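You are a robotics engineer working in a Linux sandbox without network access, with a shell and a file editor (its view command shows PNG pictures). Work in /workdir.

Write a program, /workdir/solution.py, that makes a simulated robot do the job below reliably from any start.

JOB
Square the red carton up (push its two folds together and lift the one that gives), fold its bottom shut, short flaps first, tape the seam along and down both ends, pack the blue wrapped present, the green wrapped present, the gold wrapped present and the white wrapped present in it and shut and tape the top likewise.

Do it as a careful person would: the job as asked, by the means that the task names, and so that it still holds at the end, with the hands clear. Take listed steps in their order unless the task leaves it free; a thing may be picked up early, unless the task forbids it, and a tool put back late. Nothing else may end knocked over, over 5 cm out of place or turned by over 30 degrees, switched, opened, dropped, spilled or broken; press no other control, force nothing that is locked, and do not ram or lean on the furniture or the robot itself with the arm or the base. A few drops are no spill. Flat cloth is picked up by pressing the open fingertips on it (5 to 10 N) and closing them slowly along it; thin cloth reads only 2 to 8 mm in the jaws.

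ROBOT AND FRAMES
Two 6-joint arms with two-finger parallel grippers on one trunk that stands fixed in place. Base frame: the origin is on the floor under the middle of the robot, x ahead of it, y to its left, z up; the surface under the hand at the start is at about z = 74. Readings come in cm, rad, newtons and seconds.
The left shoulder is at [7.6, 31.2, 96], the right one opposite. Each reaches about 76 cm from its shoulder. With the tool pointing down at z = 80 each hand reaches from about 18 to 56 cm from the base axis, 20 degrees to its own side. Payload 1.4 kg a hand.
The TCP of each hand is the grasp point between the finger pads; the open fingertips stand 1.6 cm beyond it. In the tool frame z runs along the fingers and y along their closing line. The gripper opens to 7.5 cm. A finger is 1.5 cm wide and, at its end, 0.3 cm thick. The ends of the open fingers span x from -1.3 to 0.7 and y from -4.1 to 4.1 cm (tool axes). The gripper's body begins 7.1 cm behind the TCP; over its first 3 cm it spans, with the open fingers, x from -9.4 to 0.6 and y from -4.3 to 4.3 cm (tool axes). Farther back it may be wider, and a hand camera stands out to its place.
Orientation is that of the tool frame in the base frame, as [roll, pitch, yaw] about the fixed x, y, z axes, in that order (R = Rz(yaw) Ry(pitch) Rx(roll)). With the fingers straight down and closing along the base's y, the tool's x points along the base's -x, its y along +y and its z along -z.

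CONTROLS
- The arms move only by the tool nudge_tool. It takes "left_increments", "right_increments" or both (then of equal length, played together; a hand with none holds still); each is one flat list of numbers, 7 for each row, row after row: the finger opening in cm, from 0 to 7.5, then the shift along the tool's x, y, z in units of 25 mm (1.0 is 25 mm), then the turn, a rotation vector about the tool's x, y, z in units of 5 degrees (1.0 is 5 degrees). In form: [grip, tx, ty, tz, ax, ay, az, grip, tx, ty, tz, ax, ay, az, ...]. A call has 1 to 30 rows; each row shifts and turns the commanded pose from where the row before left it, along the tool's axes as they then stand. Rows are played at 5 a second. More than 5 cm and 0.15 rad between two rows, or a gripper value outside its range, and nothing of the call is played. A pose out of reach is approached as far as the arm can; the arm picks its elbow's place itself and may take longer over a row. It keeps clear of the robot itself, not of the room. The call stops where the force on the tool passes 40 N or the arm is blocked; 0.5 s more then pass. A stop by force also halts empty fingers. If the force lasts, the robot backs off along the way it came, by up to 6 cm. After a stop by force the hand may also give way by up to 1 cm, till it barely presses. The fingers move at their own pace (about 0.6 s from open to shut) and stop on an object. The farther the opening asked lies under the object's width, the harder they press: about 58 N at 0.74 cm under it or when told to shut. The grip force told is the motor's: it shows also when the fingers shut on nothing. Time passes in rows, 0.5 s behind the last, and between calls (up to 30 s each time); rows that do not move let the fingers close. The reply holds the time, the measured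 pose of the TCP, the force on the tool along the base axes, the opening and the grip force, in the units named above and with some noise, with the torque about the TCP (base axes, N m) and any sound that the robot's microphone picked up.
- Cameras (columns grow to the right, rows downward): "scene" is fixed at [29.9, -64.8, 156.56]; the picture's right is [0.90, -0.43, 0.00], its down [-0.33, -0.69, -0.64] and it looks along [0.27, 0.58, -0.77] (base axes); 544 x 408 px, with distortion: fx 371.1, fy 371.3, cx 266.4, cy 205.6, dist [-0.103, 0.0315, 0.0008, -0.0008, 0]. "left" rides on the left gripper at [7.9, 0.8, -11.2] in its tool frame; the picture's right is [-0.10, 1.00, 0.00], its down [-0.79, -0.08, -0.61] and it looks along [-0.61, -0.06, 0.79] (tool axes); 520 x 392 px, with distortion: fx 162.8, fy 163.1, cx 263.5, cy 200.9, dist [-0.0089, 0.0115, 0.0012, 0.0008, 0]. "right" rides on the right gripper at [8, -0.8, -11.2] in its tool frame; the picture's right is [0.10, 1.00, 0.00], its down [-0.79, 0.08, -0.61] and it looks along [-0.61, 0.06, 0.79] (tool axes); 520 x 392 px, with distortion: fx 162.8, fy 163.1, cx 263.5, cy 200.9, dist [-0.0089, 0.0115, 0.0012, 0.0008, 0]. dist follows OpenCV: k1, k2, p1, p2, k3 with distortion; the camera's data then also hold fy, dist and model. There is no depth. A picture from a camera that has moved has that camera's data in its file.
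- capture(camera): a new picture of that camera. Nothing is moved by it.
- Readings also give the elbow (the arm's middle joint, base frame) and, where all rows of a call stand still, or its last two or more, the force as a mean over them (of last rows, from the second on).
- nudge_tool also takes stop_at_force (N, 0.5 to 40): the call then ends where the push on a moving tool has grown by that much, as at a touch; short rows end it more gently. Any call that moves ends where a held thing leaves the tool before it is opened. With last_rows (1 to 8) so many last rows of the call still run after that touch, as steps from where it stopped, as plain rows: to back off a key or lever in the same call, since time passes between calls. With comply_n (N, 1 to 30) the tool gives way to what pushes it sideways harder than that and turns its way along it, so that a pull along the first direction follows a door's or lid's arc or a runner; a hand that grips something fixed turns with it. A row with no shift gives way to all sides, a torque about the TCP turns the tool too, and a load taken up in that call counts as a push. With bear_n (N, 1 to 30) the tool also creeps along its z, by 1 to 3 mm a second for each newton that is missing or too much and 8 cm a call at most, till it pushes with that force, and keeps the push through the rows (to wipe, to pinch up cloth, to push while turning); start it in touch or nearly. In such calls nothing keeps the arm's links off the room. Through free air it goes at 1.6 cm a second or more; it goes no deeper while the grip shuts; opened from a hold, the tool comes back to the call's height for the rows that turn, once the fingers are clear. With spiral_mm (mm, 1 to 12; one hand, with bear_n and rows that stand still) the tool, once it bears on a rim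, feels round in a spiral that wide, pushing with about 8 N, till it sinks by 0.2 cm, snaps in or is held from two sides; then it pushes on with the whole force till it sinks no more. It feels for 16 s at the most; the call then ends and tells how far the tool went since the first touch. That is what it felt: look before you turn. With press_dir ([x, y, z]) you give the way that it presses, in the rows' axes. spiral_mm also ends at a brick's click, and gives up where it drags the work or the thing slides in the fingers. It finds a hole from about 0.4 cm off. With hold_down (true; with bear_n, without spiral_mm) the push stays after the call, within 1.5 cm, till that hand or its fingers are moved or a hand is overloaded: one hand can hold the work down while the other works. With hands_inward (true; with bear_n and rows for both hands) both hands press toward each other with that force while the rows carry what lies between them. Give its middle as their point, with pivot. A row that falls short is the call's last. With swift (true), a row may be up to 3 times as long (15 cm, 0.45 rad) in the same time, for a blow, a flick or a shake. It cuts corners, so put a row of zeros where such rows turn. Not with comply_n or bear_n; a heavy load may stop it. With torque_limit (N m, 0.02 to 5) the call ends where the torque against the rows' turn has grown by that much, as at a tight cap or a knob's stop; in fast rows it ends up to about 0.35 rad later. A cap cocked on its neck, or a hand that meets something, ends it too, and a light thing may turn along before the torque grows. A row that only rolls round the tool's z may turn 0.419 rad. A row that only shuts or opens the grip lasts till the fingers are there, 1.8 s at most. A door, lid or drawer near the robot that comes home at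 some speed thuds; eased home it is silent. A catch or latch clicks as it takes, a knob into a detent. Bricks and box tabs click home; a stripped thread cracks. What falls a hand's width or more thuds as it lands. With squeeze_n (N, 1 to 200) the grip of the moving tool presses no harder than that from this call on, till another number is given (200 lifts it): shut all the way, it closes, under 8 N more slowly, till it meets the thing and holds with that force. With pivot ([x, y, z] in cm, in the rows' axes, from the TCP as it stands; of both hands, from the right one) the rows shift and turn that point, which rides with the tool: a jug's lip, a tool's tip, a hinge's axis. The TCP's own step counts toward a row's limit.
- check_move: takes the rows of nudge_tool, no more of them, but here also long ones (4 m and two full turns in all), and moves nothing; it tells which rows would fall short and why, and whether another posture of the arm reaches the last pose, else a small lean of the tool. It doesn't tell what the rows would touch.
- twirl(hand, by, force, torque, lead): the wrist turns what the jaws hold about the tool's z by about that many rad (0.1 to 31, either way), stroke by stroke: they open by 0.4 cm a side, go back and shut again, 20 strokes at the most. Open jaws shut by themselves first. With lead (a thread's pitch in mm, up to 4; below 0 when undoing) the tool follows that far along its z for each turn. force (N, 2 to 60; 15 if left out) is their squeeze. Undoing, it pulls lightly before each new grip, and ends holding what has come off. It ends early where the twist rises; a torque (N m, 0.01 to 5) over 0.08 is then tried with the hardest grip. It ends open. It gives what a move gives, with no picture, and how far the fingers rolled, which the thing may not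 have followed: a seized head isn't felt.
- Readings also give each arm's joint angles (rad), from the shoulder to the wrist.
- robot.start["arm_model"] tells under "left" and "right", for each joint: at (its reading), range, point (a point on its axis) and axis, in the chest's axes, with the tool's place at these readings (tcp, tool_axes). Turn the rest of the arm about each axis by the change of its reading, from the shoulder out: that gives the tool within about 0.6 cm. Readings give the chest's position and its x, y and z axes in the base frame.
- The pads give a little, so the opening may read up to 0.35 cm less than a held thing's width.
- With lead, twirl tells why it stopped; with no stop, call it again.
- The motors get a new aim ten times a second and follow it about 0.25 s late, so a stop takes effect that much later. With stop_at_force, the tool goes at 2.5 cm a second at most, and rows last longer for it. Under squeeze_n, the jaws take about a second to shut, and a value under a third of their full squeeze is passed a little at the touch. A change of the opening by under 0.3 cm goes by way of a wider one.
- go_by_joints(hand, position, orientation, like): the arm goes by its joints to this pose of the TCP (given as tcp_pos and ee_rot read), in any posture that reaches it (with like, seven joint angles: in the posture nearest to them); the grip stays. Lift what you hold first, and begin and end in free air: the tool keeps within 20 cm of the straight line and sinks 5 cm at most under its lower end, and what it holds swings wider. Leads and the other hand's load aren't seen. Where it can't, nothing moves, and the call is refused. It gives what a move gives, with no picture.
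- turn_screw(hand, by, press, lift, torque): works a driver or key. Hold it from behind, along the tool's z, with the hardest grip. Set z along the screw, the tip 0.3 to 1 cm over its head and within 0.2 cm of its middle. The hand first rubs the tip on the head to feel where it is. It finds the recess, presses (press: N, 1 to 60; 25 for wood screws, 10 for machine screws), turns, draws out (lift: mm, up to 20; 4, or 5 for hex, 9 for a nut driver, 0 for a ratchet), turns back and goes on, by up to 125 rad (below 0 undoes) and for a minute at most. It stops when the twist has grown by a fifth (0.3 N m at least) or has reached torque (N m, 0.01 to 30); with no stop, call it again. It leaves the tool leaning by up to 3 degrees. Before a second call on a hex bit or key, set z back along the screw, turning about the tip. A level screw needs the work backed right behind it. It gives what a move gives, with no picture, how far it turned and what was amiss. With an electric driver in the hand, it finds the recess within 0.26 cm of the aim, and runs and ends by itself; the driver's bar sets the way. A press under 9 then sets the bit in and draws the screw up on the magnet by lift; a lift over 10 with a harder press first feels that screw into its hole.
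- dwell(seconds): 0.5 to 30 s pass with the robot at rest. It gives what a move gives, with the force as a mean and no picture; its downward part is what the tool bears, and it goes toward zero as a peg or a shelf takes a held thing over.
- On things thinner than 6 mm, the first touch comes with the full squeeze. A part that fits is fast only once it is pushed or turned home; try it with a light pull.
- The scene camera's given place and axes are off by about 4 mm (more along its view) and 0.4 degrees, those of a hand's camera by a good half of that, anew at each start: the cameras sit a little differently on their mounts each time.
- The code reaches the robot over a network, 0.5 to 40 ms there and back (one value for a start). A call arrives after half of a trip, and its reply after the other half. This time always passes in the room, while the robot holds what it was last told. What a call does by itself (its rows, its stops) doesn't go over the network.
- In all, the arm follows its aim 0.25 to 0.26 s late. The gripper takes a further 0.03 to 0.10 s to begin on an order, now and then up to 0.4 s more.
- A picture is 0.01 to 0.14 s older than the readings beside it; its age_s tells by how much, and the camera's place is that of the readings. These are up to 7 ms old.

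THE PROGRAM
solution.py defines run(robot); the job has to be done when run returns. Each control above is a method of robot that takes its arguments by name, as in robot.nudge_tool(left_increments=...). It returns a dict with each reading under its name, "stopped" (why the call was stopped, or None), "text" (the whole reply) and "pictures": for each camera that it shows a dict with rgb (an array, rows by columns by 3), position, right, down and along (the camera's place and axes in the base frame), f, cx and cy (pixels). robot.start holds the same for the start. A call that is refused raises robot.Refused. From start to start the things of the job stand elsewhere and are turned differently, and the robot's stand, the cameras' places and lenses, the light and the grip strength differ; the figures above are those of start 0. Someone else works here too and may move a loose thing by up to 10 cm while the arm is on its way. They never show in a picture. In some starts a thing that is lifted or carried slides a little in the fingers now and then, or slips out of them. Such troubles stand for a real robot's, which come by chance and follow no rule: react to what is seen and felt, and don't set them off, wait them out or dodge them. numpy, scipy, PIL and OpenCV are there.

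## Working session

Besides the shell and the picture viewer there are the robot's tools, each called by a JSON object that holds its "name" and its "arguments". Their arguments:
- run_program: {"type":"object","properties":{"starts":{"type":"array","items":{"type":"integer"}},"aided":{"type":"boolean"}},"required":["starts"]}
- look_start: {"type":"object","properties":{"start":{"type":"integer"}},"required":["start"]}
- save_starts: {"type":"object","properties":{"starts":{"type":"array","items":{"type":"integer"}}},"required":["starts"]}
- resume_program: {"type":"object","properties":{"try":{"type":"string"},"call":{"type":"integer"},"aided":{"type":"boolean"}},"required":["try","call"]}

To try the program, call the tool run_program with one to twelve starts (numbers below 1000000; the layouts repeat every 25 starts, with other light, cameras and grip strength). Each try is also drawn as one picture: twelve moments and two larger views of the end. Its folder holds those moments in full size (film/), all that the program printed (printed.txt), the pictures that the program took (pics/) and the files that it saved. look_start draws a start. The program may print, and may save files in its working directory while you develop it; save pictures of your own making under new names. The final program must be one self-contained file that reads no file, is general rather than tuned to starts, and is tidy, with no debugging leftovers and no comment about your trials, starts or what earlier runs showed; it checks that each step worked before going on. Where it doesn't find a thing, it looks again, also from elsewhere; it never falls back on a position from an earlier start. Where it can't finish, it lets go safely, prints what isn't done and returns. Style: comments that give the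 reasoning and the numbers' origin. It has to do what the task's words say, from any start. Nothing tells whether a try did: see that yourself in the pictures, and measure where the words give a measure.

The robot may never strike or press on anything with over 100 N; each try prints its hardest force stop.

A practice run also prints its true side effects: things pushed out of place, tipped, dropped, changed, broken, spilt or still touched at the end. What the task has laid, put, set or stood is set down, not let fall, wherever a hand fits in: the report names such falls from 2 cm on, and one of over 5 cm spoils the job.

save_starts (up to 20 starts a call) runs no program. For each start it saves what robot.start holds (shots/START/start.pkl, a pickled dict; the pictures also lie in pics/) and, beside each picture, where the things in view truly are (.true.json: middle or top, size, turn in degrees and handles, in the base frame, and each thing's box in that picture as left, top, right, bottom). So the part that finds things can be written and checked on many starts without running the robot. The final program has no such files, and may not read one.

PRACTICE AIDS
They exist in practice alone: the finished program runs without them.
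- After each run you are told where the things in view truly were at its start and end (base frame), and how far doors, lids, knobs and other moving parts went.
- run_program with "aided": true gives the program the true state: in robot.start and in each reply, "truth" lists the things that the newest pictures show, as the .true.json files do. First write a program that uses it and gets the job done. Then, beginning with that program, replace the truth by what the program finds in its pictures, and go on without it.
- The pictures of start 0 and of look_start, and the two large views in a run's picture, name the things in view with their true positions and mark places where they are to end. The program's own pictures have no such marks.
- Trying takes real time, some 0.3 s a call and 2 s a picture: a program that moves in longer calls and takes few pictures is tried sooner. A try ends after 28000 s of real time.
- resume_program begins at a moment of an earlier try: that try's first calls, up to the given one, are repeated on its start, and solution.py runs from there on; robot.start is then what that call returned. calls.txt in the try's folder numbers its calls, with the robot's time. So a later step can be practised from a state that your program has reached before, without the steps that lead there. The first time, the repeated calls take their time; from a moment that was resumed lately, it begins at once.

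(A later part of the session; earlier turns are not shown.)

```bash
cd /workdir; cat src/h_pack.py
```

```text
# ---------------------------------------------------------------- the presents
SQUEEZE = 20                              # N: holds a present, and does not crush it
ENOUGH = .15                              # the least rating at which a present is taken
MOVING_DIPS, PACKING_DIPS = range(40, 89, 4), range(48, 57, 4)
# A finger is 2.5 cm thick above the present. Leaning the hand takes that away from the wall, and leaves room for a second present.
LEAN = 15
SIDES = dict(blue=-1, green=1, gold=1, white=-1)      # left (1) or right, in the half that is then the far one
ZONE = np.hypot(LONG, SHORT) + 3          # the carton is swivelled within this radius


def hand_front(dip):
    """How far the hand's shadow reaches ahead of the TCP. With the camera it is 21 cm long, the carton 22."""
    return np.maximum(9.4 * sin(dip) - 4.5 * cos(dip), 3.5)


def on_present(job, name, pose, turn, dip, above=0):
    """A hand across a present's width, 1 cm under its top. turn is 0 or 180, for the end from which it comes."""
    size, heading = job.sizes[name], pose[2] + turn
    R = aim(heading, dip)
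    # The present ends just within the hand's shadow.
    return job.spot(pose, size[2] - 1 + above) + az(heading) * col(size[0] / 2 + .6 - hand_front(dip)) + R @ TIP, R


def holds(job, arm, name, pose, options):
    """Rates ways (turn, dip) of taking a present at a pose. One that stands on end has to be laid down first."""
    score = job.rate(arm, [on_present(job, name, pose, *options, above) for above in (0, 3, 7)], 6.4, (name, 'arm'), .6)
    return score - 5 * (job.sizes[name][2] > 6)


def best_hold(job, arm, name, dips):
    options = grid((0, 180), dips)
    score = holds(job, arm, name, job.places[name], options.T) - abs(options[:, 1] - 56) / 100
    return score.max(), options[score.argmax()]


def movable(job, name):
    """How well the better hand could take a present, up to what is enough."""
    return min(max(best_hold(job, arm, name, MOVING_DIPS)[0] for arm in (job.left, job.right)), ENOUGH)


def packable(job, name):
    return min(best_hold(job, job.right, name, PACKING_DIPS)[0], ENOUGH)


def neighbours(job, name):
    return [other for other in PRESENTS if other != name and other in job.places]


def earlier(job, name):
    return [other for other in itertools.takewhile(name.__ne__, PRESENTS) if other in job.places]


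def take_present(job, arm, name, dips):
    """Lifts a present, and returns the hand's dip."""
    def hold(dips):
        score, way = best_hold(job, arm, name, dips)
        log('   pick hold', name, arm.name, '%.2f' % score, way)
        if score < -.4:
            raise Trouble('the %s present cannot be reached' % name)
        return way

    for _ in job.until_still(name):
        way = hold(dips)
        job.travel(arm, *on_present(job, name, job.places[name], *way, 7), OPEN)
        job.spy(name, arm)
    pose, size, way = job.places[name], job.sizes[name], hold(way[1:])
    job.travel(arm, *on_present(job, name, pose, *way, 6), OPEN)
    x = on_present(job, name, pose, *way)[0]
    arm.move(x + 3.5 * Z, step=1)
    # The jaws have 1 cm to spare on each side, so the way down makes up for the arm's lag.
    arm.move(x - .7 * (arm.point() - arm.aimed()) * [1, 1, 0], step=1)
    job.grasp(arm, name, size[1], squeeze_n=SQUEEZE)
    balls = job.spot(pose, 2) + grid(np.linspace(-1, 1, 4) * (size[0] / 2 - 1.5), (-1, 1), [0]) @ rot(Z, pose[2]).T
    arm.carry(np.c_[(balls - x) @ arm.R + TIP, [2] * 8])
    if not arm.shift(5 * Z, step=1.5):
        raise Trouble('the %s present was not lifted' % name)
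    return way[1]


def packing_pose(job, aside=0):
    """The carton lies along the right arm for packing: at the place of work, or this much further round to the right."""
    base = np.array([BASE_X, -BASE_Y, job.table])
    x = base + rot(Z, -aside) @ (job.spot(job.work) - base)
    return np.r_[x[:2], job.right.bearing(x) - 8]


def standing_at(job, pose):
    return [Carton([*pose, 90] + [0] * 8, STANDING, job.table).bounds()]


def off_zone(job, name, poses):
    """How far a present at each of these poses keeps from the place where the carton is worked on."""
    local = ((job.spot(job.work) - job.spot(poses.T))[:, None] @ rot(Z, poses[:, 2]))[:, 0, :2]
    return norm(np.maximum(abs(local) - job.sizes[name][:2] / 2, 0)) - ZONE


def in_turn(job, name, rating):
    """A rating as it will be at this present's turn: beside the carton, and with those before it packed."""
    return job.supposing(rating, carton=standing_at(job, packing_pose(job)), **{other: [] for other in earlier(job, name)})


def astray(job, name):
    """Whether a present lies in the carton's way, or would be out of reach behind it."""
    return off_zone(job, name, job.places[name][None])[0] < -1.2 or in_turn(job, name, lambda: max(
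        best_hold(job, job.left, name, MOVING_DIPS)[0], packable(job, name))) < ENOUGH


def free_place(job, arm, name, dip):
    """A place out of the carton's way where this hand can set a present down, at best one from where it can be packed."""
    poses = grid(np.arange(job.front + 4, 62, 1.5), np.arange(-6, job.side - 2, 1.5), range(-90, 91, 15))
    half = job.sizes[name][:2] / 2
    inside = np.minimum(poses[:, 0] - job.front - half @ abs(az(poses[:, 2])).T[:2], job.side - poses[:, 1] - half @ abs(az(poses[:, 2])).T[1::-1])
    room = np.min([footprint_room(job, poses, half, (name,)) - 1.5, off_zone(job, name, poses), inside], 0)
    poses, room = poses[room > -1], room[room > -1]
    if not len(poses):
        raise Trouble('there is no room for the %s present' % name)
    score = np.min([holds(job, arm, name, poses.T, (0, dip)), .4 + room / 3, np.full(len(poses), .6)], 0)

    def rated(hand, most):
        return np.clip(holds(job, hand, name, poses.T, (0, 52)), -.3, most)

    # Second best is a place from where it can be moved again, or packed once its neighbours are.
    alone = {other: [] for other in neighbours(job, name)}
    later = in_turn(job, name, lambda: rated(job.right, .6) + np.maximum(rated(job.left, .3), rated(job.right, .3))
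                    + job.supposing(lambda: rated(job.right, .2), **alone))
    score = score + np.where(score > 0, later, -1) - norm(poses[:, :2] - job.places[name][:2]) / 150
    waiting = [other for other in neighbours(job, name) if job.carton.rack < 45 and astray(job, other)]

    def ease():
        return (sum(3 * max(movable(job, other), -.3) for other in waiting) + sum(in_turn(job, other, lambda: (
            3 * max(movable(job, other), -.3) + max(packable(job, other), -.3) / 2)) for other in earlier(job, name)))

    # The best places are tried in turn for how much they would hinder the hands at presents that are taken before.
    unhindered, tried = job.supposing(ease, **{name: []}), np.zeros(len(poses), bool)
    for _ in range(40):
        best = score.argmax()
        if not tried[best]:
            alike = ~tried & (norm(poses[:, :2] - poses[best, :2]) < 1.6) & (abs(poses[:, 2] - poses[best, 2]) < 20)
            score[alike] -= unhindered - job.supposing(ease, **{name: job.cover(name, poses[best])})
            tried |= alike
    best = np.argmax(score - 9 * ~tried)
    log('   pick place', name, '%.2f' % score[best], '%.2f' % later[best], poses[best], tried.sum())
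    return poses[best]


def lay_down(job, name):
    """Takes a present that stands on end by its top and tips it over. Tells whether a hand could.

    The hand turns it by 30 degrees, past its balance. Held lightly, it then turns on between the fingertips as they sink.
    """
    def tipped(turn, dip, sense, angle, above=0):
        pose, size = job.places[name], job.sizes[name]
        ahead, half, high = az(pose[2] + turn) * col(sense), np.where(turn % 180, size[1], size[0]) / 2, size[2] - 1.3
        R = aim(pose[2] + turn, dip + sense * min(angle, 30))
        return job.spot(pose, above) + ahead * col(half * (1 - cos(angle)) + high * sin(angle)) + Z * col(high * cos(angle) + half * sin(angle)) + R @ TIP, R

    def merit(arm):
        lying = np.c_[(tipped(*options.T, 90)[0] - Z)[:, :2], job.places[name][2] + options[:, 0]]
        room = np.min([footprint_room(job, lying, np.array([2, 3]), (name,)), job.carton.bounds().distance(job.spot(lying.T, 2)) - 3,
                       lying[:, 0] - job.front - 2, job.side - lying[:, 1] - 2], 0)
        rating = job.rate(arm, [tipped(*options.T, *stage) for stage in ((0, 5), (0, 0), (30, 0), (70, 0), (70, 5))], 6.4, (name, 'arm'), .6)
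        # It is best laid on a broad face.
        return np.minimum(np.minimum(rating, room), .6 - .2 * (options[:, 0] % 180 > 0))

    options = grid(range(0, 360, 90), range(36, 89, 4), (1, -1))
    for _ in job.until_still(name):
        arm = max(job.left, job.right, key=lambda arm: merit(arm).max())
        option = options[merit(arm).argmax()]
        log('   pick tip', arm.name, '%.2f' % merit(arm).max(), option)
        if merit(arm).max() < 0:
            return False
        job.park(job.other(arm))
        job.travel(arm, *tipped(*option, 0, 7), OPEN)
        job.spy(name, arm)
    job.move({arm: [tipped(*option, 0, above) for above in (4, 0)]}, 1)
    arm.move(grip=0, squeeze_n=5)
    job.move({arm: [Aim(*tipped(*option, angle), force=-Z * (angle > 30)) for angle in range(10, 71, 10)]}, .7)
    arm.move(grip=OPEN, squeeze_n=200)
    arm.shift(7 * Z, step=1.5)
    job.spy(name, arm)
    note(job, 'tipped', f1(job.places[name]), present_truth(job, name))
    return True


def pull_in(job, name):
    """Hooks a fingertip over a present's far edge and draws it closer. That turns it along the arm."""
    way = 7

    def edge(arm, end, heading):
        """A point on the far side, near one end (1 or -1), or the middle of the far end (0); and the normal there."""
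        pose, size = job.places[name], job.sizes[name]
        ahead = az(arm.bearing(job.spot(pose)) + heading)
        out = az(pose[2] + 90 * abs(end))
        out = out * col(np.sign((out * ahead).sum(-1)))
        point = job.spot(pose, size[2] - 1) + out * col(np.where(end, size[1], size[0]) / 2) + az(pose[2]) * col(end * (size[0] / 2 - 1.7))
        return point, out, ahead

    def hook(arm, end, heading, dip, above=0, pulled=0):
        point, _, ahead = edge(arm, end, heading)
        return point + above * Z + ahead * col(.8 + 1 / np.tan(np.radians(dip)) - pulled), aim(azimuth(ahead), dip)

    def merit(arm):
        pose, (end, heading, dip) = job.places[name], options.T
        _, out, ahead = edge(arm, end, heading)
        drawn = np.c_[(job.spot(pose) - max(way / 2, .7 * job.sizes[name][2]) * ahead)[:, :2], np.full(len(options), pose[2])]
        rating = job.rate(arm, [hook(arm, *options.T, *where) for where in ((4, 0), (0, 0), (0, way))], 0, (name, 'arm'), .6)
        room = np.min([footprint_room(job, drawn, job.sizes[name][:2] / 2, (name,)), job.carton.bounds().distance(job.spot(drawn.T, 2)) - 5,
                       10 * (drawn[:, 0] - job.front - 3), 10 * (job.side - drawn[:, 1] - 3)], 0)
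        # An edge that faces the pull is best, and the end that is nearer already comes round soonest.
        nearer = -end * (az(pose[2]) @ az(arm.bearing(job.spot(pose))))
        return np.minimum(rating, .5) + np.minimum(room, 0) / 8 + .7 * (out * ahead).sum(-1) + .4 * nearer + dip / 100 - abs(heading) / 200

    options = grid((-1, 0, 1), range(-30, 31, 10), range(34, 67, 4))
    for _ in job.until_still(name):
        arm = max(job.left, job.right, key=lambda arm: merit(arm).max())
        option = options[merit(arm).argmax()]
        log('   pick hook', arm.name, '%.2f' % merit(arm).max(), option)
        if merit(arm).max() < 0:
            raise Trouble('the %s present cannot be reached' % name)
        job.park(job.other(arm))
        job.travel(arm, *hook(arm, *option, 6, 2), 0)
        job.spy(name, arm)
    job.travel(arm, *hook(arm, *option, 4))
    arm.move(*hook(arm, *option), step=1)
    job.tumbled.add(name)
    arm.move(*hook(arm, *option, 0, way), force=-Z, step=.8)
    arm.shift(6 * Z, step=1.5)
    job.spy(name, arm)
    note(job, 'pulled', f1(job.places[name]), present_truth(job, name))


def slide_carton_aside(job, name):
    """Slides the open carton away from a present that lies against it. Tells whether that would help."""
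    def free(carton):
        return job.supposing(lambda: movable(job, name), carton=carton, **{other: [] for other in neighbours(job, name)}) >= ENOUGH

    poses = np.array([packing_pose(job, aside) for aside in (0, 5, 10, 15)])
    for pose, room in zip(poses, footprint_room(job, poses, np.array([LONG, SHORT]), (name,))):
        if room > 1 and not free(job.things['carton']) and free(standing_at(job, pose)):
            swivel(job, pose)
            return True
    return False


def better_hand(job, name):
    """The hand to move a present with, and its dip."""
    arm = max(job.left, job.right, key=lambda arm: best_hold(job, arm, name, MOVING_DIPS)[0] + .25 * arm.side)
    return arm, best_hold(job, arm, name, MOVING_DIPS)[1][1]


def obstacle(job, name, rating=movable):
    """A present that keeps the hands from this one, and that can be set down where it does not."""
    loose = [other for other in neighbours(job, name) if movable(job, other) >= ENOUGH]
    for other in sorted(loose, key=lambda other: norm(job.places[other][:2] - job.places[name][:2])):
        def free(boxes):
            return job.supposing(lambda: rating(job, name), **{**{one: [] for one in loose}, other: boxes}) >= ENOUGH

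        arm, dip = better_hand(job, other)
        if free([]) and not free(job.things[other]) and free(job.cover(other, free_place(job, arm, other, dip))):
            return other


def lay_open(job, name):
    """Sees to it that a hand can take a present: moves what is in the way, or else draws the present closer."""
    for _ in range(6):
        if movable(job, name) >= ENOUGH:
            return
        if job.sizes[name][2] > 6 and lay_down(job, name):
            continue
        other = obstacle(job, name)
        if other:
            move_present(job, other)
        elif job.carton.rack < 45 or not slide_carton_aside(job, name):
            pull_in(job, name)


def move_present(job, name):
    arm = better_hand(job, name)[0]
    job.park(job.other(arm))
    dip = take_present(job, arm, name, MOVING_DIPS)
    held = arm.held
    arm.carry()
    pose = free_place(job, arm, name, dip)
    arm.carry(held)
    job.set_down(arm, pose, *on_present(job, name, pose, 0, dip))


def clear_table(job):
    # The presents that can be taken go first, which may free the others.
    for last in (False, False, True):
        for name in sorted(PRESENTS, key=lambda name: -job.places[name][1]):
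            if astray(job, name) and (last or movable(job, name) >= ENOUGH):
                lay_open(job, name)
                if astray(job, name):
                    move_present(job, name)


def in_carton(job, side, dip, back, across, above):
    """The hand in the far half of the carton, towards its left (side 1) or right wall."""
    R = rot(az(job.carton.yaw), side * LEAN) @ aim(job.carton.yaw, dip)
    return job.carton.at(LONG - hand_front(dip) - back, side * across, above) + R @ TIP, R


def seen_inside(job, name):
    """Looks at a present's place in the carton, where all else is red."""
    side = SIDES[name]
    job.travel(job.right, *in_carton(job, side, 56, 2, 2.5, FLAP + 6))
    size, view = job.sizes[name], job.view(job.right)
    along, across = grid(np.arange(LONG - size[0], LONG - 1, .5), np.arange(2, 6.5, .5)).T
    pixels = view.project(job.carton.at(along, side * across, job.table + size[2] - job.carton.rim[2]))
    seen = view.read(view.open, pixels)
    log('   inside', name, (seen & (view.read(view.red, pixels) < .7)).sum(), seen.sum(), len(seen))
    return (seen & (view.read(view.red, pixels) < .7)).sum() > .3 * seen.sum()


def pack(job, name):
    """Sets a present down in the far half of the carton. The hand may brush the walls: the light carton then centres itself."""
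    arm, side = job.right, SIDES[name]
    if name not in job.places:
        return
    for again in range(4):
        if packable(job, name) < ENOUGH:
            (pull_in if again == 2 else lay_open)(job, name)
        if packable(job, name) < ENOUGH:
            move_present(job, again and obstacle(job, name, packable) or name)
    job.park(job.left)
    dip = take_present(job, arm, name, PACKING_DIPS)
    job.begun.add(name)
    size = job.sizes[name]
    floor = (size[2] - 1) * cos(LEAN) + size[1] / 2 * sin(LEAN) + 2 * BOARD + job.table - job.carton.rim[2]

    def over(back, across, above):
        return in_carton(job, side, dip, back, across, above)

    # First the present passes the far flap's edge, then the camera the near one's.
    way = [(1.2, 2.2, FLAP + 6.5), (1.2, 2.2, FLAP + 5), (1.2, 2.2, FLAP + 1.3), (-.3, 2.6, FLAP + .3),
           (-.3, 3.2, 4), (-.1, 3.9, 0), (-.1, 3.9, floor + 2), (-.1, 3.9, floor)]

    def lower(stack):
        miss = O
        for k in range(1, len(way)):
            x, R = over(*way[k])
            arm.move(x - miss, R, step=1)
            note(job, 'down', f1((arm.point() - x) @ rot(Z, job.carton.yaw)), f1(arm.pushing()))
            if (arm.point() - x)[2] > 1.5:
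                # It may lie on another present, as long as its top is 1 cm under the rim.
                if stack and arm.point()[2] < over(0, 0, -2.3)[0][2]:
                    return arm.move(arm.point())
                job.move({arm: [over(*point) for point in way[k - 1::-1]]}, 1.5)
                return False
            if k < 3:
                miss = miss + .6 * (arm.point() - x) * [1, 1, 0]
        return True

    for stack in (False, True, True):
        for _ in job.until_still():
            job.travel(arm, *over(*way[0]))
            job.look(arm, shift=.7, least=.35)       # the arm hides most of the carton from the fixed camera
        if lower(stack):
            break
    else:
        raise Trouble('the %s present does not go in' % name)
    job.release(arm, size[1] + 1)
    job.dropped = name, arm.point()
    job.move({arm: [over(.3, 3.2, max(floor + 3, arm.aimed()[2] - job.carton.rim[2])), over(.3, 2.5, 0), over(.3, 2.5, FLAP), over(.3, 2.5, FLAP + 6)]}, 1.5)
    note(job, 'packed', present_truth(job, name))
    track_down(job)
    if name in job.places:
        raise Trouble('the %s present is not in the carton' % name)


def track_down(job):
    """Finds what has left a hand. A present that did so over the open carton, and is nowhere else, lies in it."""
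    name, x = job.dropped
    over = name in job.begun and job.carton.bounds().distance(np.r_[x[:2], job.carton.rim[2]]) < 2
    if not (over and seen_inside(job, name)):
        job.tumbled.add(name)
        for arm, about in ((job.left, job.places[name]), (job.right, x))[::-1 if name == 'gun' else 1]:
            job.park(job.other(arm))
            if job.search(name, arm, about):
                job.dropped = None
                return
        if not over:
            raise Trouble('the %s is not to be found' % called(name))
    del job.places[name]
    job.dropped = None
```

```bash
cd /workdir; mkdir -p /tmp/src_077; cp src/* /tmp/src_077/ 2>/dev/null; cp solution.py /tmp/sol_077.py; md5sum solution.py
```

```text
a6f38635d88751159ecb7414c17a317c  solution.py
```

{"name": "run_program", "arguments": {"starts": [160,161,162,163,164,165,166,167,168,169,170,171], "aided": false}}

```text
start 160: the program ran to its end; ended at 1105 s after 620 calls; force stops 0; side effects: none; picture: runs/077_start160/film.png
truly, at the start (base frame, cm): red carton middle [49.2, -10.2, 74.2], turned -87.0 degrees; wrapped present middle [48.2, 12.7, 75.9], turned 171.0 degrees; red carton inside top [44.7, -10.4, 82.3], turned -88.0 degrees; wrapped present middle [44.8, 22.0, 76.0], turned 3.0 degrees; wrapped present middle [64.7, 12.4, 75.7], turned 130.0 degrees; wrapped present middle [60.0, 24.9, 76.0], turned 16.0 degrees; red carton front bottom flap middle [40.1, -10.6, 74.2], turned to 0.0 degrees (shut 90.0, open 0.0); red carton left bottom flap middle [40.3, -7.6, 74.8], turned to 0.0 degrees (shut 90.0, open 0.0); red carton back bottom flap middle [40.7, -26.6, 75.1], turned to 0.0 degrees (shut 90.0, open 0.0); red carton left wall middle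 [49.0, -7.2, 74.8], turned to 2.0 degrees (shut 90.0, open 0.0); red carton back wall middle [49.9, -26.2, 75.1], turned to 178.0 degrees (shut 90.0, open 0.0); red carton left top flap middle [57.8, -6.8, 74.8], turned to 0.0 degrees (shut 90.0, open 0.0); red carton front top flap middle [58.3, -9.8, 74.2], turned to 0.0 degrees (shut 90.0, open 0.0); red carton back top flap middle [59.0, -25.8, 75.1], turned to 0.0 degrees (shut 90.0, open 0.0); blue tape gun middle [56.7, -50.6, 76.9], turned 10.0 degrees
truly, at the end (base frame, cm): red carton middle [38.9, -20.2, 79.2], turned 147.0 degrees; red carton front top flap middle [41.1, -16.8, 84.3], turned to 90.2 degrees (shut 90.0, open 0.0); red carton right top flap middle [37.3, -9.4, 83.9], turned to 89.9 degrees (shut 90.0, open 0.0); red carton right wall middle [33.9, -7.2, 79.2], turned to 89.4 degrees (shut 90.0, open 0.0); red carton back top flap middle [45.4, -9.8, 84.3], turned to 90.2 degrees (shut 90.0, open 0.0); red carton left top flap middle [49.3, -17.1, 83.9], turned to 89.9 degrees (shut 90.0, open 0.0); red carton back wall middle [47.6, -6.3, 79.2], turned to 90.6 degrees (shut 90.0, open 0.0); blue tape gun middle [55.8, -50.5, 76.9], turned 10.0 degrees
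truly, parts that move: red carton front bottom flap turns from 90 (shut) to 0 (open) degrees: 0 at the start, -0.3 to 90.3 on the way, 90 at the end; red carton left bottom flap turns from 90 (shut) to 0 (open) degrees: 0 at the start, 0 to 122.6 on the way, 89.7 at the end; red carton back bottom flap turns from 90 (shut) to 0 (open) degrees: 0 at the start, 0 to 90.3 on the way, 90 at the end; red carton left wall turns from 90 (shut) to 0 (open) degrees: 2 at the start, 2 to 135 on the way, 89.4 at the end; red carton back wall turns from 90 (shut) to 0 (open) degrees: 178 at the start, 45 to 178 on the way, 90.6 at the end; red carton left top flap turns from 90 (shut) to 0 (open) degrees: 0 at the start, 0 to 123.7 on the way, 89.9 at the end; red carton front top flap turns from 90 (shut) to 0 (open) degrees: 0 at the start, -1.8 to 90.3 on the way, 90.2 at the end; red carton back top flap turns from 90 (shut) to 0 (open) degrees: 0 at the start, -1.3 to 90.3 on the way, 90.2 at the end
The carton is packed and taped.

start 161: the program ran to its end; ended at 1112 s after 633 calls; force stops 0; side effects: none; picture: runs/077_start161/film.png
truly, at the start (base frame, cm): red carton middle [42.9, -13.1, 74.2], turned -87.0 degrees; wrapped present middle [49.3, 5.9, 75.9], turned 151.0 degrees; red carton inside top [38.5, -13.3, 82.3], turned -87.0 degrees; wrapped present middle [36.0, 5.9, 76.0], turned 113.0 degrees; wrapped present middle [64.2, 1.6, 75.7], turned -135.0 degrees; wrapped present middle [57.0, 16.1, 76.0], turned -164.0 degrees; red carton left bottom flap middle [34.1, -10.5, 74.8], turned to 0.0 degrees (shut 90.0, open 0.0); red carton front bottom flap middle [33.8, -13.6, 74.2], turned to 0.0 degrees (shut 90.0,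 open 0.0); red carton left wall middle [42.8, -10.1, 74.8], turned to 2.0 degrees (shut 90.0, open 0.0); red carton back bottom flap middle [34.6, -29.5, 75.1], turned to 0.0 degrees (shut 90.0, open 0.0); red carton back wall middle [43.7, -29.1, 75.1], turned to 178.0 degrees (shut 90.0, open 0.0); red carton right bottom flap middle [35.2, -32.5, 74.5], turned to -0.0 degrees (shut 90.0, open 0.0); red carton left top flap middle [51.5, -9.7, 74.8], turned to 0.0 degrees (shut 90.0, open 0.0); red carton front top flap middle [52.1, -12.7, 74.2], turned to 0.0 degrees (shut 90.0, open 0.0); red carton right wall middle [43.9, -32.1, 74.5], turned to 2.0 degrees (shut 90.0, open 0.0); red carton back top flap middle [52.9, -28.6, 75.1], turned to 0.0 degrees (shut 90.0, open 0.0)
truly, at the end (base frame, cm): red carton middle [39.4, -19.7, 79.2], turned 147.0 degrees; red carton right top flap middle [37.8, -9.1, 83.9], turned to 90.0 degrees (shut 90.0, open 0.0); red carton front top flap middle [41.6, -16.3, 84.3], turned to 90.2 degrees (shut 90.0, open 0.0); red carton right wall middle [34.4, -6.8, 79.2], turned to 90.4 degrees (shut 90.0, open 0.0); red carton back top flap middle [46.1, -9.4, 84.3], turned to 90.3 degrees (shut 90.0, open 0.0); red carton left top flap middle [49.9, -16.7, 83.9], turned to 90.0 degrees (shut 90.0, open 0.0); red carton back wall middle [48.3, -6.0, 79.2], turned to 89.6 degrees (shut 90.0, open 0.0); red carton left wall middle [53.3, -18.9, 79.2], turned to 90.4 degrees (shut 90.0, open 0.0); blue tape gun middle [57.5, -51.8, 76.9], turned 4.0 degrees
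truly, parts that move: red carton left bottom flap turns from 90 (shut) to 0 (open) degrees: 0 at the start, 0 to 123.2 on the way, 89.7 at the end; red carton front bottom flap turns from 90 (shut) to 0 (open) degrees: 0 at the start, -0.8 to 90.3 on the way, 90 at the end; red carton left wall turns from 90 (shut) to 0 (open) degrees: 2 at the start, 2 to 135 on the way, 90.4 at the end; red carton back bottom flap turns from 90 (shut) to 0 (open) degrees: 0 at the start, 0 to 90.3 on the way, 90 at the end; red carton back wall turns from 90 (shut) to 0 (open) degrees: 178 at the start, 45 to 178 on the way, 89.6 at the end; red carton right bottom flap turns from 90 (shut) to 0 (open) degrees: -0 at the start, -0 to 133.9 on the way, 89.7 at the end; red carton left top flap turns from 90 (shut) to 0 (open) degrees: 0 at the start, 0 to 122.6 on the way, 90 at the end; red carton front top flap turns from 90 (shut) to 0 (open) degrees: 0 at the start, -1.4 to 90.3 on the way, 90.2 at the end
The carton is packed and taped.

start 162: the program ran to its end; ended at 1126 s after 653 calls; force stops 0; side effects: none; picture: runs/077_start162/film.png
truly, at the start (base frame, cm): red carton middle [36.0, -20.7, 74.2], turned 33.0 degrees; wrapped present middle [27.4, 4.7, 75.9], turned -28.0 degrees; red carton inside top [38.4, -24.5, 82.3], turned 33.0 degrees; wrapped present middle [27.6, 16.2, 76.0], turned 33.0 degrees; wrapped present middle [53.2, 11.2, 75.7], turned -141.0 degrees; wrapped present middle [38.3, 16.3, 76.0], turned -89.0 degrees; red carton left wall middle [33.5, -22.4, 74.8], turned to 2.0 degrees (shut 90.0, open 0.0); red carton left bottom flap middle [38.2, -29.7, 74.8], turned to 0.0 degrees (shut 90.0, open 0.0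); red carton left top flap middle [28.7, -15.1, 74.8], turned to 0.0 degrees (shut 90.0, open 0.0); red carton front bottom flap middle [41.0, -28.4, 74.2], turned to 0.0 degrees (shut 90.0, open 0.0); red carton front top flap middle [31.0, -13.1, 74.2], turned to 0.0 degrees (shut 90.0, open 0.0); red carton back wall middle [49.4, -12.0, 75.1], turned to 178.0 degrees (shut 90.0, open 0.0); kettle switch middle [58.8, 51.3, 85.8], turned to 0.0 degrees (shut 0.0, open 14.0); red carton back bottom flap middle [54.4, -19.6, 75.1], turned to 0.0 degrees (shut 90.0, open 0.0); red carton back top flap middle [44.3, -4.3, 75.1], turned to 0.0 degrees (shut 90.0, open 0.0); red carton right top flap middle [47.1, -3.0, 74.5], turned to -0.0 degrees (shut 90.0, open 0.0)
truly, at the end (base frame, cm): red carton middle [38.3, -19.6, 79.2], turned 148.0 degrees; red carton front top flap middle [40.5, -16.1, 84.3], turned to 90.2 degrees (shut 90.0, open 0.0); red carton right top flap middle [36.6, -9.0, 83.9], turned to 90.0 degrees (shut 90.0, open 0.0); red carton right wall middle [33.2, -6.8, 79.2], turned to 90.5 degrees (shut 90.0, open 0.0); red carton back top flap middle [44.9, -9.2, 84.3], turned to 90.2 degrees (shut 90.0, open 0.0); blue tape gun middle [47.9, -48.2, 76.9], turned 33.0 degrees; red carton left top flap middle [48.8, -16.4, 83.9], turned to 89.9 degrees (shut 90.0, open 0.0); red carton back wall middle [47.1, -5.8, 79.2], turned to 89.5 degrees (shut 90.0, open 0.0)
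truly, parts that move: red carton left wall turns from 90 (shut) to 0 (open) degrees: 2 at the start, 2 to 135 on the way, 90.5 at the end; red carton left bottom flap turns from 90 (shut) to 0 (open) degrees: 0 at the start, 0 to 121.7 on the way, 89.7 at the end; red carton left top flap turns from 90 (shut) to 0 (open) degrees: 0 at the start, 0 to 121.7 on the way, 89.9 at the end; red carton front bottom flap turns from 90 (shut) to 0 (open) degrees: 0 at the start, -0.5 to 90.3 on the way, 90 at the end; red carton front top flap turns from 90 (shut) to 0 (open) degrees: 0 at the start, -1.1 to 90.3 on the way, 90.2 at the end; red carton back wall turns from 90 (shut) to 0 (open) degrees: 178 at the start, 45 to 178 on the way, 89.5 at the end; kettle switch turns from 0 (shut) to 14 (open) degrees: 0 at the start, 0 to 0 on the way, 0 at the end; red carton back bottom flap turns from 90 (shut) to 0 (open) degrees: 0 at the start, -0.3 to 90.3 on the way, 90 at the end
Beginning an action anew, because the hand missed the blue present.
The carton is packed and taped.

start 163: the program ran to its end; ended at 1031 s after 601 calls; force stops 0; side effects: none; picture: runs/077_start163/film.png
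truly, at the start (base frame, cm): red carton middle [46.7, -13.4, 74.2], turned -84.0 degrees; wrapped present middle [41.9, 3.3, 75.9], turned -7.0 degrees; red carton inside top [42.3, -13.9, 82.3], turned -84.0 degrees; wrapped present middle [38.7, 16.1, 76.0], turned 124.0 degrees; wrapped present middle [63.2, 6.8, 75.7], turned -67.0 degrees; wrapped present middle [53.8, 6.9, 76.0], turned -3.0 degrees; red carton left bottom flap middle [37.7, -11.4, 74.8], turned to 0.0 degrees (shut 90.0, open 0.0); red carton front bottom flap middle [37.7, -14.4, 74.2], turned to 0.0 degrees (shut 90.0, open 0.0); red carton left wall middle [46.4, -10.4, 74.8], turned to 2.0 degrees (shut 90.0, open 0.0); red carton back bottom flap middle [39.4, -30.3, 75.1], turned to 0.0 degrees (shut 90.0, open 0.0); red carton back wall middle [48.5, -29.3, 75.1], turned to 178.0 degrees (shut 90.0, open 0.0); kettle switch middle [68.8, 51.3, 85.8], turned to 0.0 degrees (shut 0.0, open 14.0); red carton left top flap middle [55.1, -9.5, 74.8], turned to 0.0 degrees (shut 90.0, open 0.0); red carton front top flap middle [55.8, -12.5, 74.2], turned to 0.0 degrees (shut 90.0, open 0.0); red carton back top flap middle [57.5, -28.4, 75.1], turned to 0.0 degrees (shut 90.0, open 0.0); mug middle [65.5, 75.0, 86.7], turned -150.0 degrees
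truly, at the end (base frame, cm): red carton middle [39.5, -19.4, 79.2], turned 147.0 degrees; red carton right top flap middle [38.1, -8.7, 83.9], turned to 89.9 degrees (shut 90.0, open 0.0); red carton front top flap middle [41.8, -16.0, 84.3], turned to 90.2 degrees (shut 90.0, open 0.0); red carton right wall middle [34.7, -6.4, 79.2], turned to 89.9 degrees (shut 90.0, open 0.0); red carton back top flap middle [46.3, -9.1, 84.3], turned to 90.2 degrees (shut 90.0, open 0.0); red carton left top flap middle [50.0, -16.5, 83.9], turned to 89.9 degrees (shut 90.0, open 0.0); red carton back wall middle [48.5, -5.7, 79.2], turned to 90.1 degrees (shut 90.0, open 0.0); red carton left wall middle [53.4, -18.7, 79.2], turned to 89.9 degrees (shut 90.0, open 0.0); blue tape gun middle [53.9, -56.2, 76.9], turned 31.0 degrees
truly, parts that move: red carton left bottom flap turns from 90 (shut) to 0 (open) degrees: 0 at the start, 0 to 124.9 on the way, 89.7 at the end; red carton front bottom flap turns from 90 (shut) to 0 (open) degrees: 0 at the start, -0.5 to 90.3 on the way, 90 at the end; red carton left wall turns from 90 (shut) to 0 (open) degrees: 2 at the start, 2 to 135 on the way, 89.9 at the end; red carton back bottom flap turns from 90 (shut) to 0 (open) degrees: 0 at the start, -0.3 to 90.3 on the way, 90 at the end; red carton back wall turns from 90 (shut) to 0 (open) degrees: 178 at the start, 45 to 178 on the way, 90.1 at the end; kettle switch turns from 0 (shut) to 14 (open) degrees: 0 at the start, 0 to 0 on the way, 0 at the end; red carton left top flap turns from 90 (shut) to 0 (open) degrees: 0 at the start, 0 to 121.1 on the way, 89.9 at the end; red carton front top flap turns from 90 (shut) to 0 (open) degrees: 0 at the start, -1.5 to 90.3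 on the way, 90.2 at the end
The carton is packed and taped.

start 164: the program ran to its end; ended at 1221 s after 716 calls; force stops 0; side effects: none; picture: runs/077_start164/film.png
truly, at the start (base frame, cm): wrapped present middle [51.8, 6.0, 75.9], turned 13.0 degrees; red carton inside top [42.2, -12.5, 82.3], turned -80.0 degrees; wrapped present middle [40.5, 14.1, 76.0], turned 101.0 degrees; wrapped present middle [65.4, 8.8, 75.7], turned 51.0 degrees; wrapped present middle [50.2, 15.1, 76.0], turned 168.0 degrees; red carton left bottom flap middle [37.5, -10.3, 74.8], turned to 0.0 degrees (shut 90.0, open 0.0); red carton front bottom flap middle [37.6, -13.3, 74.2], turned to 0.0 degrees (shut 90.0, open 0.0); red carton left wall middle [46.1, -8.7, 74.8], turned to 2.0 degrees (shut 90.0, open 0.0); red carton back bottom flap middle [40.5, -29.1, 75.1], turned to 0.0 degrees (shut 90.0, open 0.0); red carton left top flap middle [54.7, -7.2, 74.8], turned to 0.0 degrees (shut 90.0, open 0.0); red carton right bottom flap middle [41.5, -32.0, 74.5], turned to -0.0 degrees (shut 90.0, open 0.0); red carton back wall middle [49.5, -27.4, 75.1], turned to 178.0 degrees (shut 90.0, open 0.0); red carton front top flap middle [55.6, -10.1, 74.2], turned to 0.0 degrees (shut 90.0, open 0.0); red carton back top flap middle [58.5, -25.8, 75.1], turned to 0.0 degrees (shut 90.0, open 0.0)
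truly, at the end (base frame, cm): red carton middle [39.4, -19.6, 79.2], turned 147.0 degrees; red carton front top flap middle [41.6, -16.2, 84.3], turned to 90.2 degrees (shut 90.0, open 0.0); red carton right top flap middle [37.9, -8.9, 83.9], turned to 90.0 degrees (shut 90.0, open 0.0); red carton right wall middle [34.5, -6.6, 79.2], turned to 89.6 degrees (shut 90.0, open 0.0); red carton back top flap middle [46.1, -9.3, 84.3], turned to 90.2 degrees (shut 90.0, open 0.0); red carton back wall middle [48.3, -5.9, 79.2], turned to 90.4 degrees (shut 90.0, open 0.0)
truly, parts that move: red carton left bottom flap turns from 90 (shut) to 0 (open) degrees: 0 at the start, 0 to 123.1 on the way, 89.7 at the end; red carton front bottom flap turns from 90 (shut) to 0 (open) degrees: 0 at the start, 0 to 90.3 on the way, 90 at the end; red carton left wall turns from 90 (shut) to 0 (open) degrees: 2 at the start, 2 to 135 on the way, 89.6 at the end; red carton back bottom flap turns from 90 (shut) to 0 (open) degrees: 0 at the start, -0.6 to 90.3 on the way, 90 at the end; red carton left top flap turns from 90 (shut) to 0 (open) degrees: 0 at the start, -0.6 to 120.4 on the way, 90 at the end; red carton right bottom flap turns from 90 (shut) to 0 (open) degrees: -0 at the start, -0 to 134.5 on the way, 89.7 at the end; red carton back wall turns from 90 (shut) to 0 (open) degrees: 178 at the start, 45 to 178 on the way, 90.4 at the end; red carton front top flap turns from 90 (shut) to 0 (open) degrees: 0 at the start, -1.6 to 90.3 on the way, 90.2 at the end
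Beginning an action anew, because the gun has slipped from the hand.
Beginning an action anew, because no room or reach for the right hand.
Beginning an action anew, because no room or reach for the right hand.
Beginning an action anew, because no room or reach for the right hand.
Beginning an action anew, because the hand missed the green present.
Beginning an action anew, because the green present cannot be reached.
Beginning an action anew, because the white present was not lifted.
Beginning an action anew, because the white present has slipped from the hand.
The carton is packed and taped.

start 165: the program ran to its end; ended at 1146 s after 663 calls; force stops 0; side effects: none; picture: runs/077_start165/film.png
truly, at the start (base frame, cm): red carton middle [49.1, -12.4, 74.2], turned -60.0 degrees; wrapped present middle [41.6, 8.8, 75.9], turned 8.0 degrees; red carton inside top [45.3, -14.6, 82.3], turned -60.0 degrees; wrapped present middle [43.8, 22.1, 76.0], turned -104.0 degrees; wrapped present middle [60.8, 7.9, 75.7], turned -29.0 degrees; wrapped present middle [55.0, 22.3, 76.0], turned -38.0 degrees; red carton left bottom flap middle [40.0, -14.1, 74.8], turned to 0.0 degrees (shut 90.0, open 0.0); red carton front bottom flap middle [41.2, -16.9, 74.2], turned to 0.0 degrees (shut 90.0, open 0.0); red carton left wall middle [47.6, -9.7, 74.8], turned to 2.0 degrees (shut 90.0, open 0.0); red carton back bottom flap middle [49.1, -30.8, 75.1], turned to 0.0 degrees (shut 90.0, open 0.0); red carton back wall middle [57.1, -26.2, 75.1], turned to 178.0 degrees (shut 90.0, open 0.0); red carton left top flap middle [55.2, -5.4, 74.8], turned to 0.0 degrees (shut 90.0, open 0.0); red carton front top flap middle [57.1, -7.8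, 74.2], turned to 0.0 degrees (shut 90.0, open 0.0); red carton back top flap middle [65.0, -21.7, 75.1], turned to 0.0 degrees (shut 90.0, open 0.0)
truly, at the end (base frame, cm): red carton middle [39.5, -19.3, 79.2], turned 147.0 degrees; red carton right top flap middle [38.0, -8.5, 83.9], turned to 90.0 degrees (shut 90.0, open 0.0); red carton front top flap middle [41.7, -15.9, 84.3], turned to 90.1 degrees (shut 90.0, open 0.0); red carton right wall middle [34.6, -6.3, 79.2], turned to 89.6 degrees (shut 90.0, open 0.0); red carton back top flap middle [46.2, -9.0, 84.3], turned to 90.3 degrees (shut 90.0, open 0.0); red carton left top flap middle [49.9, -16.4, 83.9], turned to 90.0 degrees (shut 90.0, open 0.0); red carton back wall middle [48.4, -5.6, 79.2], turned to 90.4 degrees (shut 90.0, open 0.0)
truly, parts that move: red carton left bottom flap turns from 90 (shut) to 0 (open) degrees: 0 at the start, 0 to 121.1 on the way, 89.7 at the end; red carton front bottom flap turns from 90 (shut) to 0 (open) degrees: 0 at the start, -0.8 to 90.3 on the way, 90 at the end; red carton left wall turns from 90 (shut) to 0 (open) degrees: 2 at the start, 2 to 135 on the way, 89.6 at the end; red carton back bottom flap turns from 90 (shut) to 0 (open) degrees: 0 at the start, -0.5 to 90.3 on the way, 90 at the end; red carton back wall turns from 90 (shut) to 0 (open) degrees: 178 at the start, 45 to 178 on the way, 90.4 at the end; red carton left top flap turns from 90 (shut) to 0 (open) degrees: 0 at the start, 0 to 122.4 on the way, 90 at the end; red carton front top flap turns from 90 (shut) to 0 (open) degrees: 0 at the start, -2.7 to 90.3 on the way, 90.1 at the end; red carton back top flap turns from 90 (shut) to 0 (open) degrees: 0 at the start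, -1.3 to 90.3 on the way, 90.3 at the end
Beginning an action anew, because the fingers slipped off the fold.
Beginning an action anew, because the fingers slipped off the fold.
The carton is packed and taped.

start 166: the program ran to its end; ended at 1038 s after 600 calls; force stops 0; side effects: none; picture: runs/077_start166/film.png
truly, at the start (base frame, cm): red carton middle [42.6, -20.2, 74.2], turned -78.0 degrees; wrapped present middle [54.4, 5.1, 75.9], turned -161.0 degrees; red carton inside top [38.2, -21.1, 82.3], turned -78.0 degrees; wrapped present middle [37.9, 6.1, 76.0], turned -178.0 degrees; wrapped present middle [51.2, 18.7, 75.7], turned 105.0 degrees; wrapped present middle [62.4, 15.8, 76.0], turned -123.0 degrees; red carton left bottom flap middle [33.4, -19.1, 74.8], turned to 0.0 degrees (shut 90.0, open 0.0); red carton front bottom flap middle [33.7, -22.1, 74.2], turned to 0.0 degrees (shut 90.0, open 0.0); red carton left wall middle [42.0, -17.3, 74.8], turned to 2.0 degrees (shut 90.0, open 0.0); red carton left top flap middle [50.5, -15.4, 74.8], turned to 0.0 degrees (shut 90.0, open 0.0); red carton back bottom flap middle [37.0, -37.8, 75.1], turned to 0.0 degrees (shut 90.0, open 0.0); red carton front top flap middle [51.5, -18.3, 74.2], turned to 0.0 degrees (shut 90.0, open 0.0); red carton back wall middle [45.9, -35.8, 75.1], turned to 178.0 degrees (shut 90.0, open 0.0); red carton back top flap middle [54.9, -33.9, 75.1], turned to 0.0 degrees (shut 90.0, open 0.0); kettle switch middle [68.8, 51.3, 85.8], turned to 0.0 degrees (shut 0.0, open 14.0)
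truly, at the end (base frame, cm): red carton middle [38.4, -20.0, 79.2], turned 146.0 degrees; red carton front top flap middle [40.7, -16.7, 84.3], turned to 90.2 degrees (shut 90.0, open 0.0); red carton right top flap middle [37.1, -9.4, 83.9], turned to 90.0 degrees (shut 90.0, open 0.0); red carton right wall middle [33.8, -7.1, 79.2], turned to 90.6 degrees (shut 90.0, open 0.0); red carton back top flap middle [45.4, -9.9, 84.3], turned to 90.2 degrees (shut 90.0, open 0.0); red carton left top flap middle [49.0, -17.2, 83.9], turned to 90.0 degrees (shut 90.0, open 0.0); red carton back wall middle [47.7, -6.5, 79.2], turned to 89.4 degrees (shut 90.0, open 0.0); blue tape gun middle [58.4, -53.0, 76.9], turned 27.0 degrees
truly, parts that move: red carton left bottom flap turns from 90 (shut) to 0 (open) degrees: 0 at the start, 0 to 121.1 on the way, 89.7 at the end; red carton front bottom flap turns from 90 (shut) to 0 (open) degrees: 0 at the start, -0.8 to 90.3 on the way, 90 at the end; red carton left wall turns from 90 (shut) to 0 (open) degrees: 2 at the start, 2 to 135 on the way, 90.6 at the end; red carton left top flap turns from 90 (shut) to 0 (open) degrees: 0 at the start, 0 to 124.7 on the way, 90 at the end; red carton back bottom flap turns from 90 (shut) to 0 (open) degrees: 0 at the start, 0 to 90.3 on the way, 90 at the end; red carton front top flap turns from 90 (shut) to 0 (open) degrees: 0 at the start, -2.3 to 90.3 on the way, 90.2 at the end; red carton back wall turns from 90 (shut) to 0 (open) degrees: 178 at the start, 45 to 178 on the way, 89.4 at the end; red carton back top flap turns from 90 (shut) to 0 (open) degrees: 0 at the start, -1.3 to 90.3 on the way, 90.2 at the end
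The carton is packed and taped.

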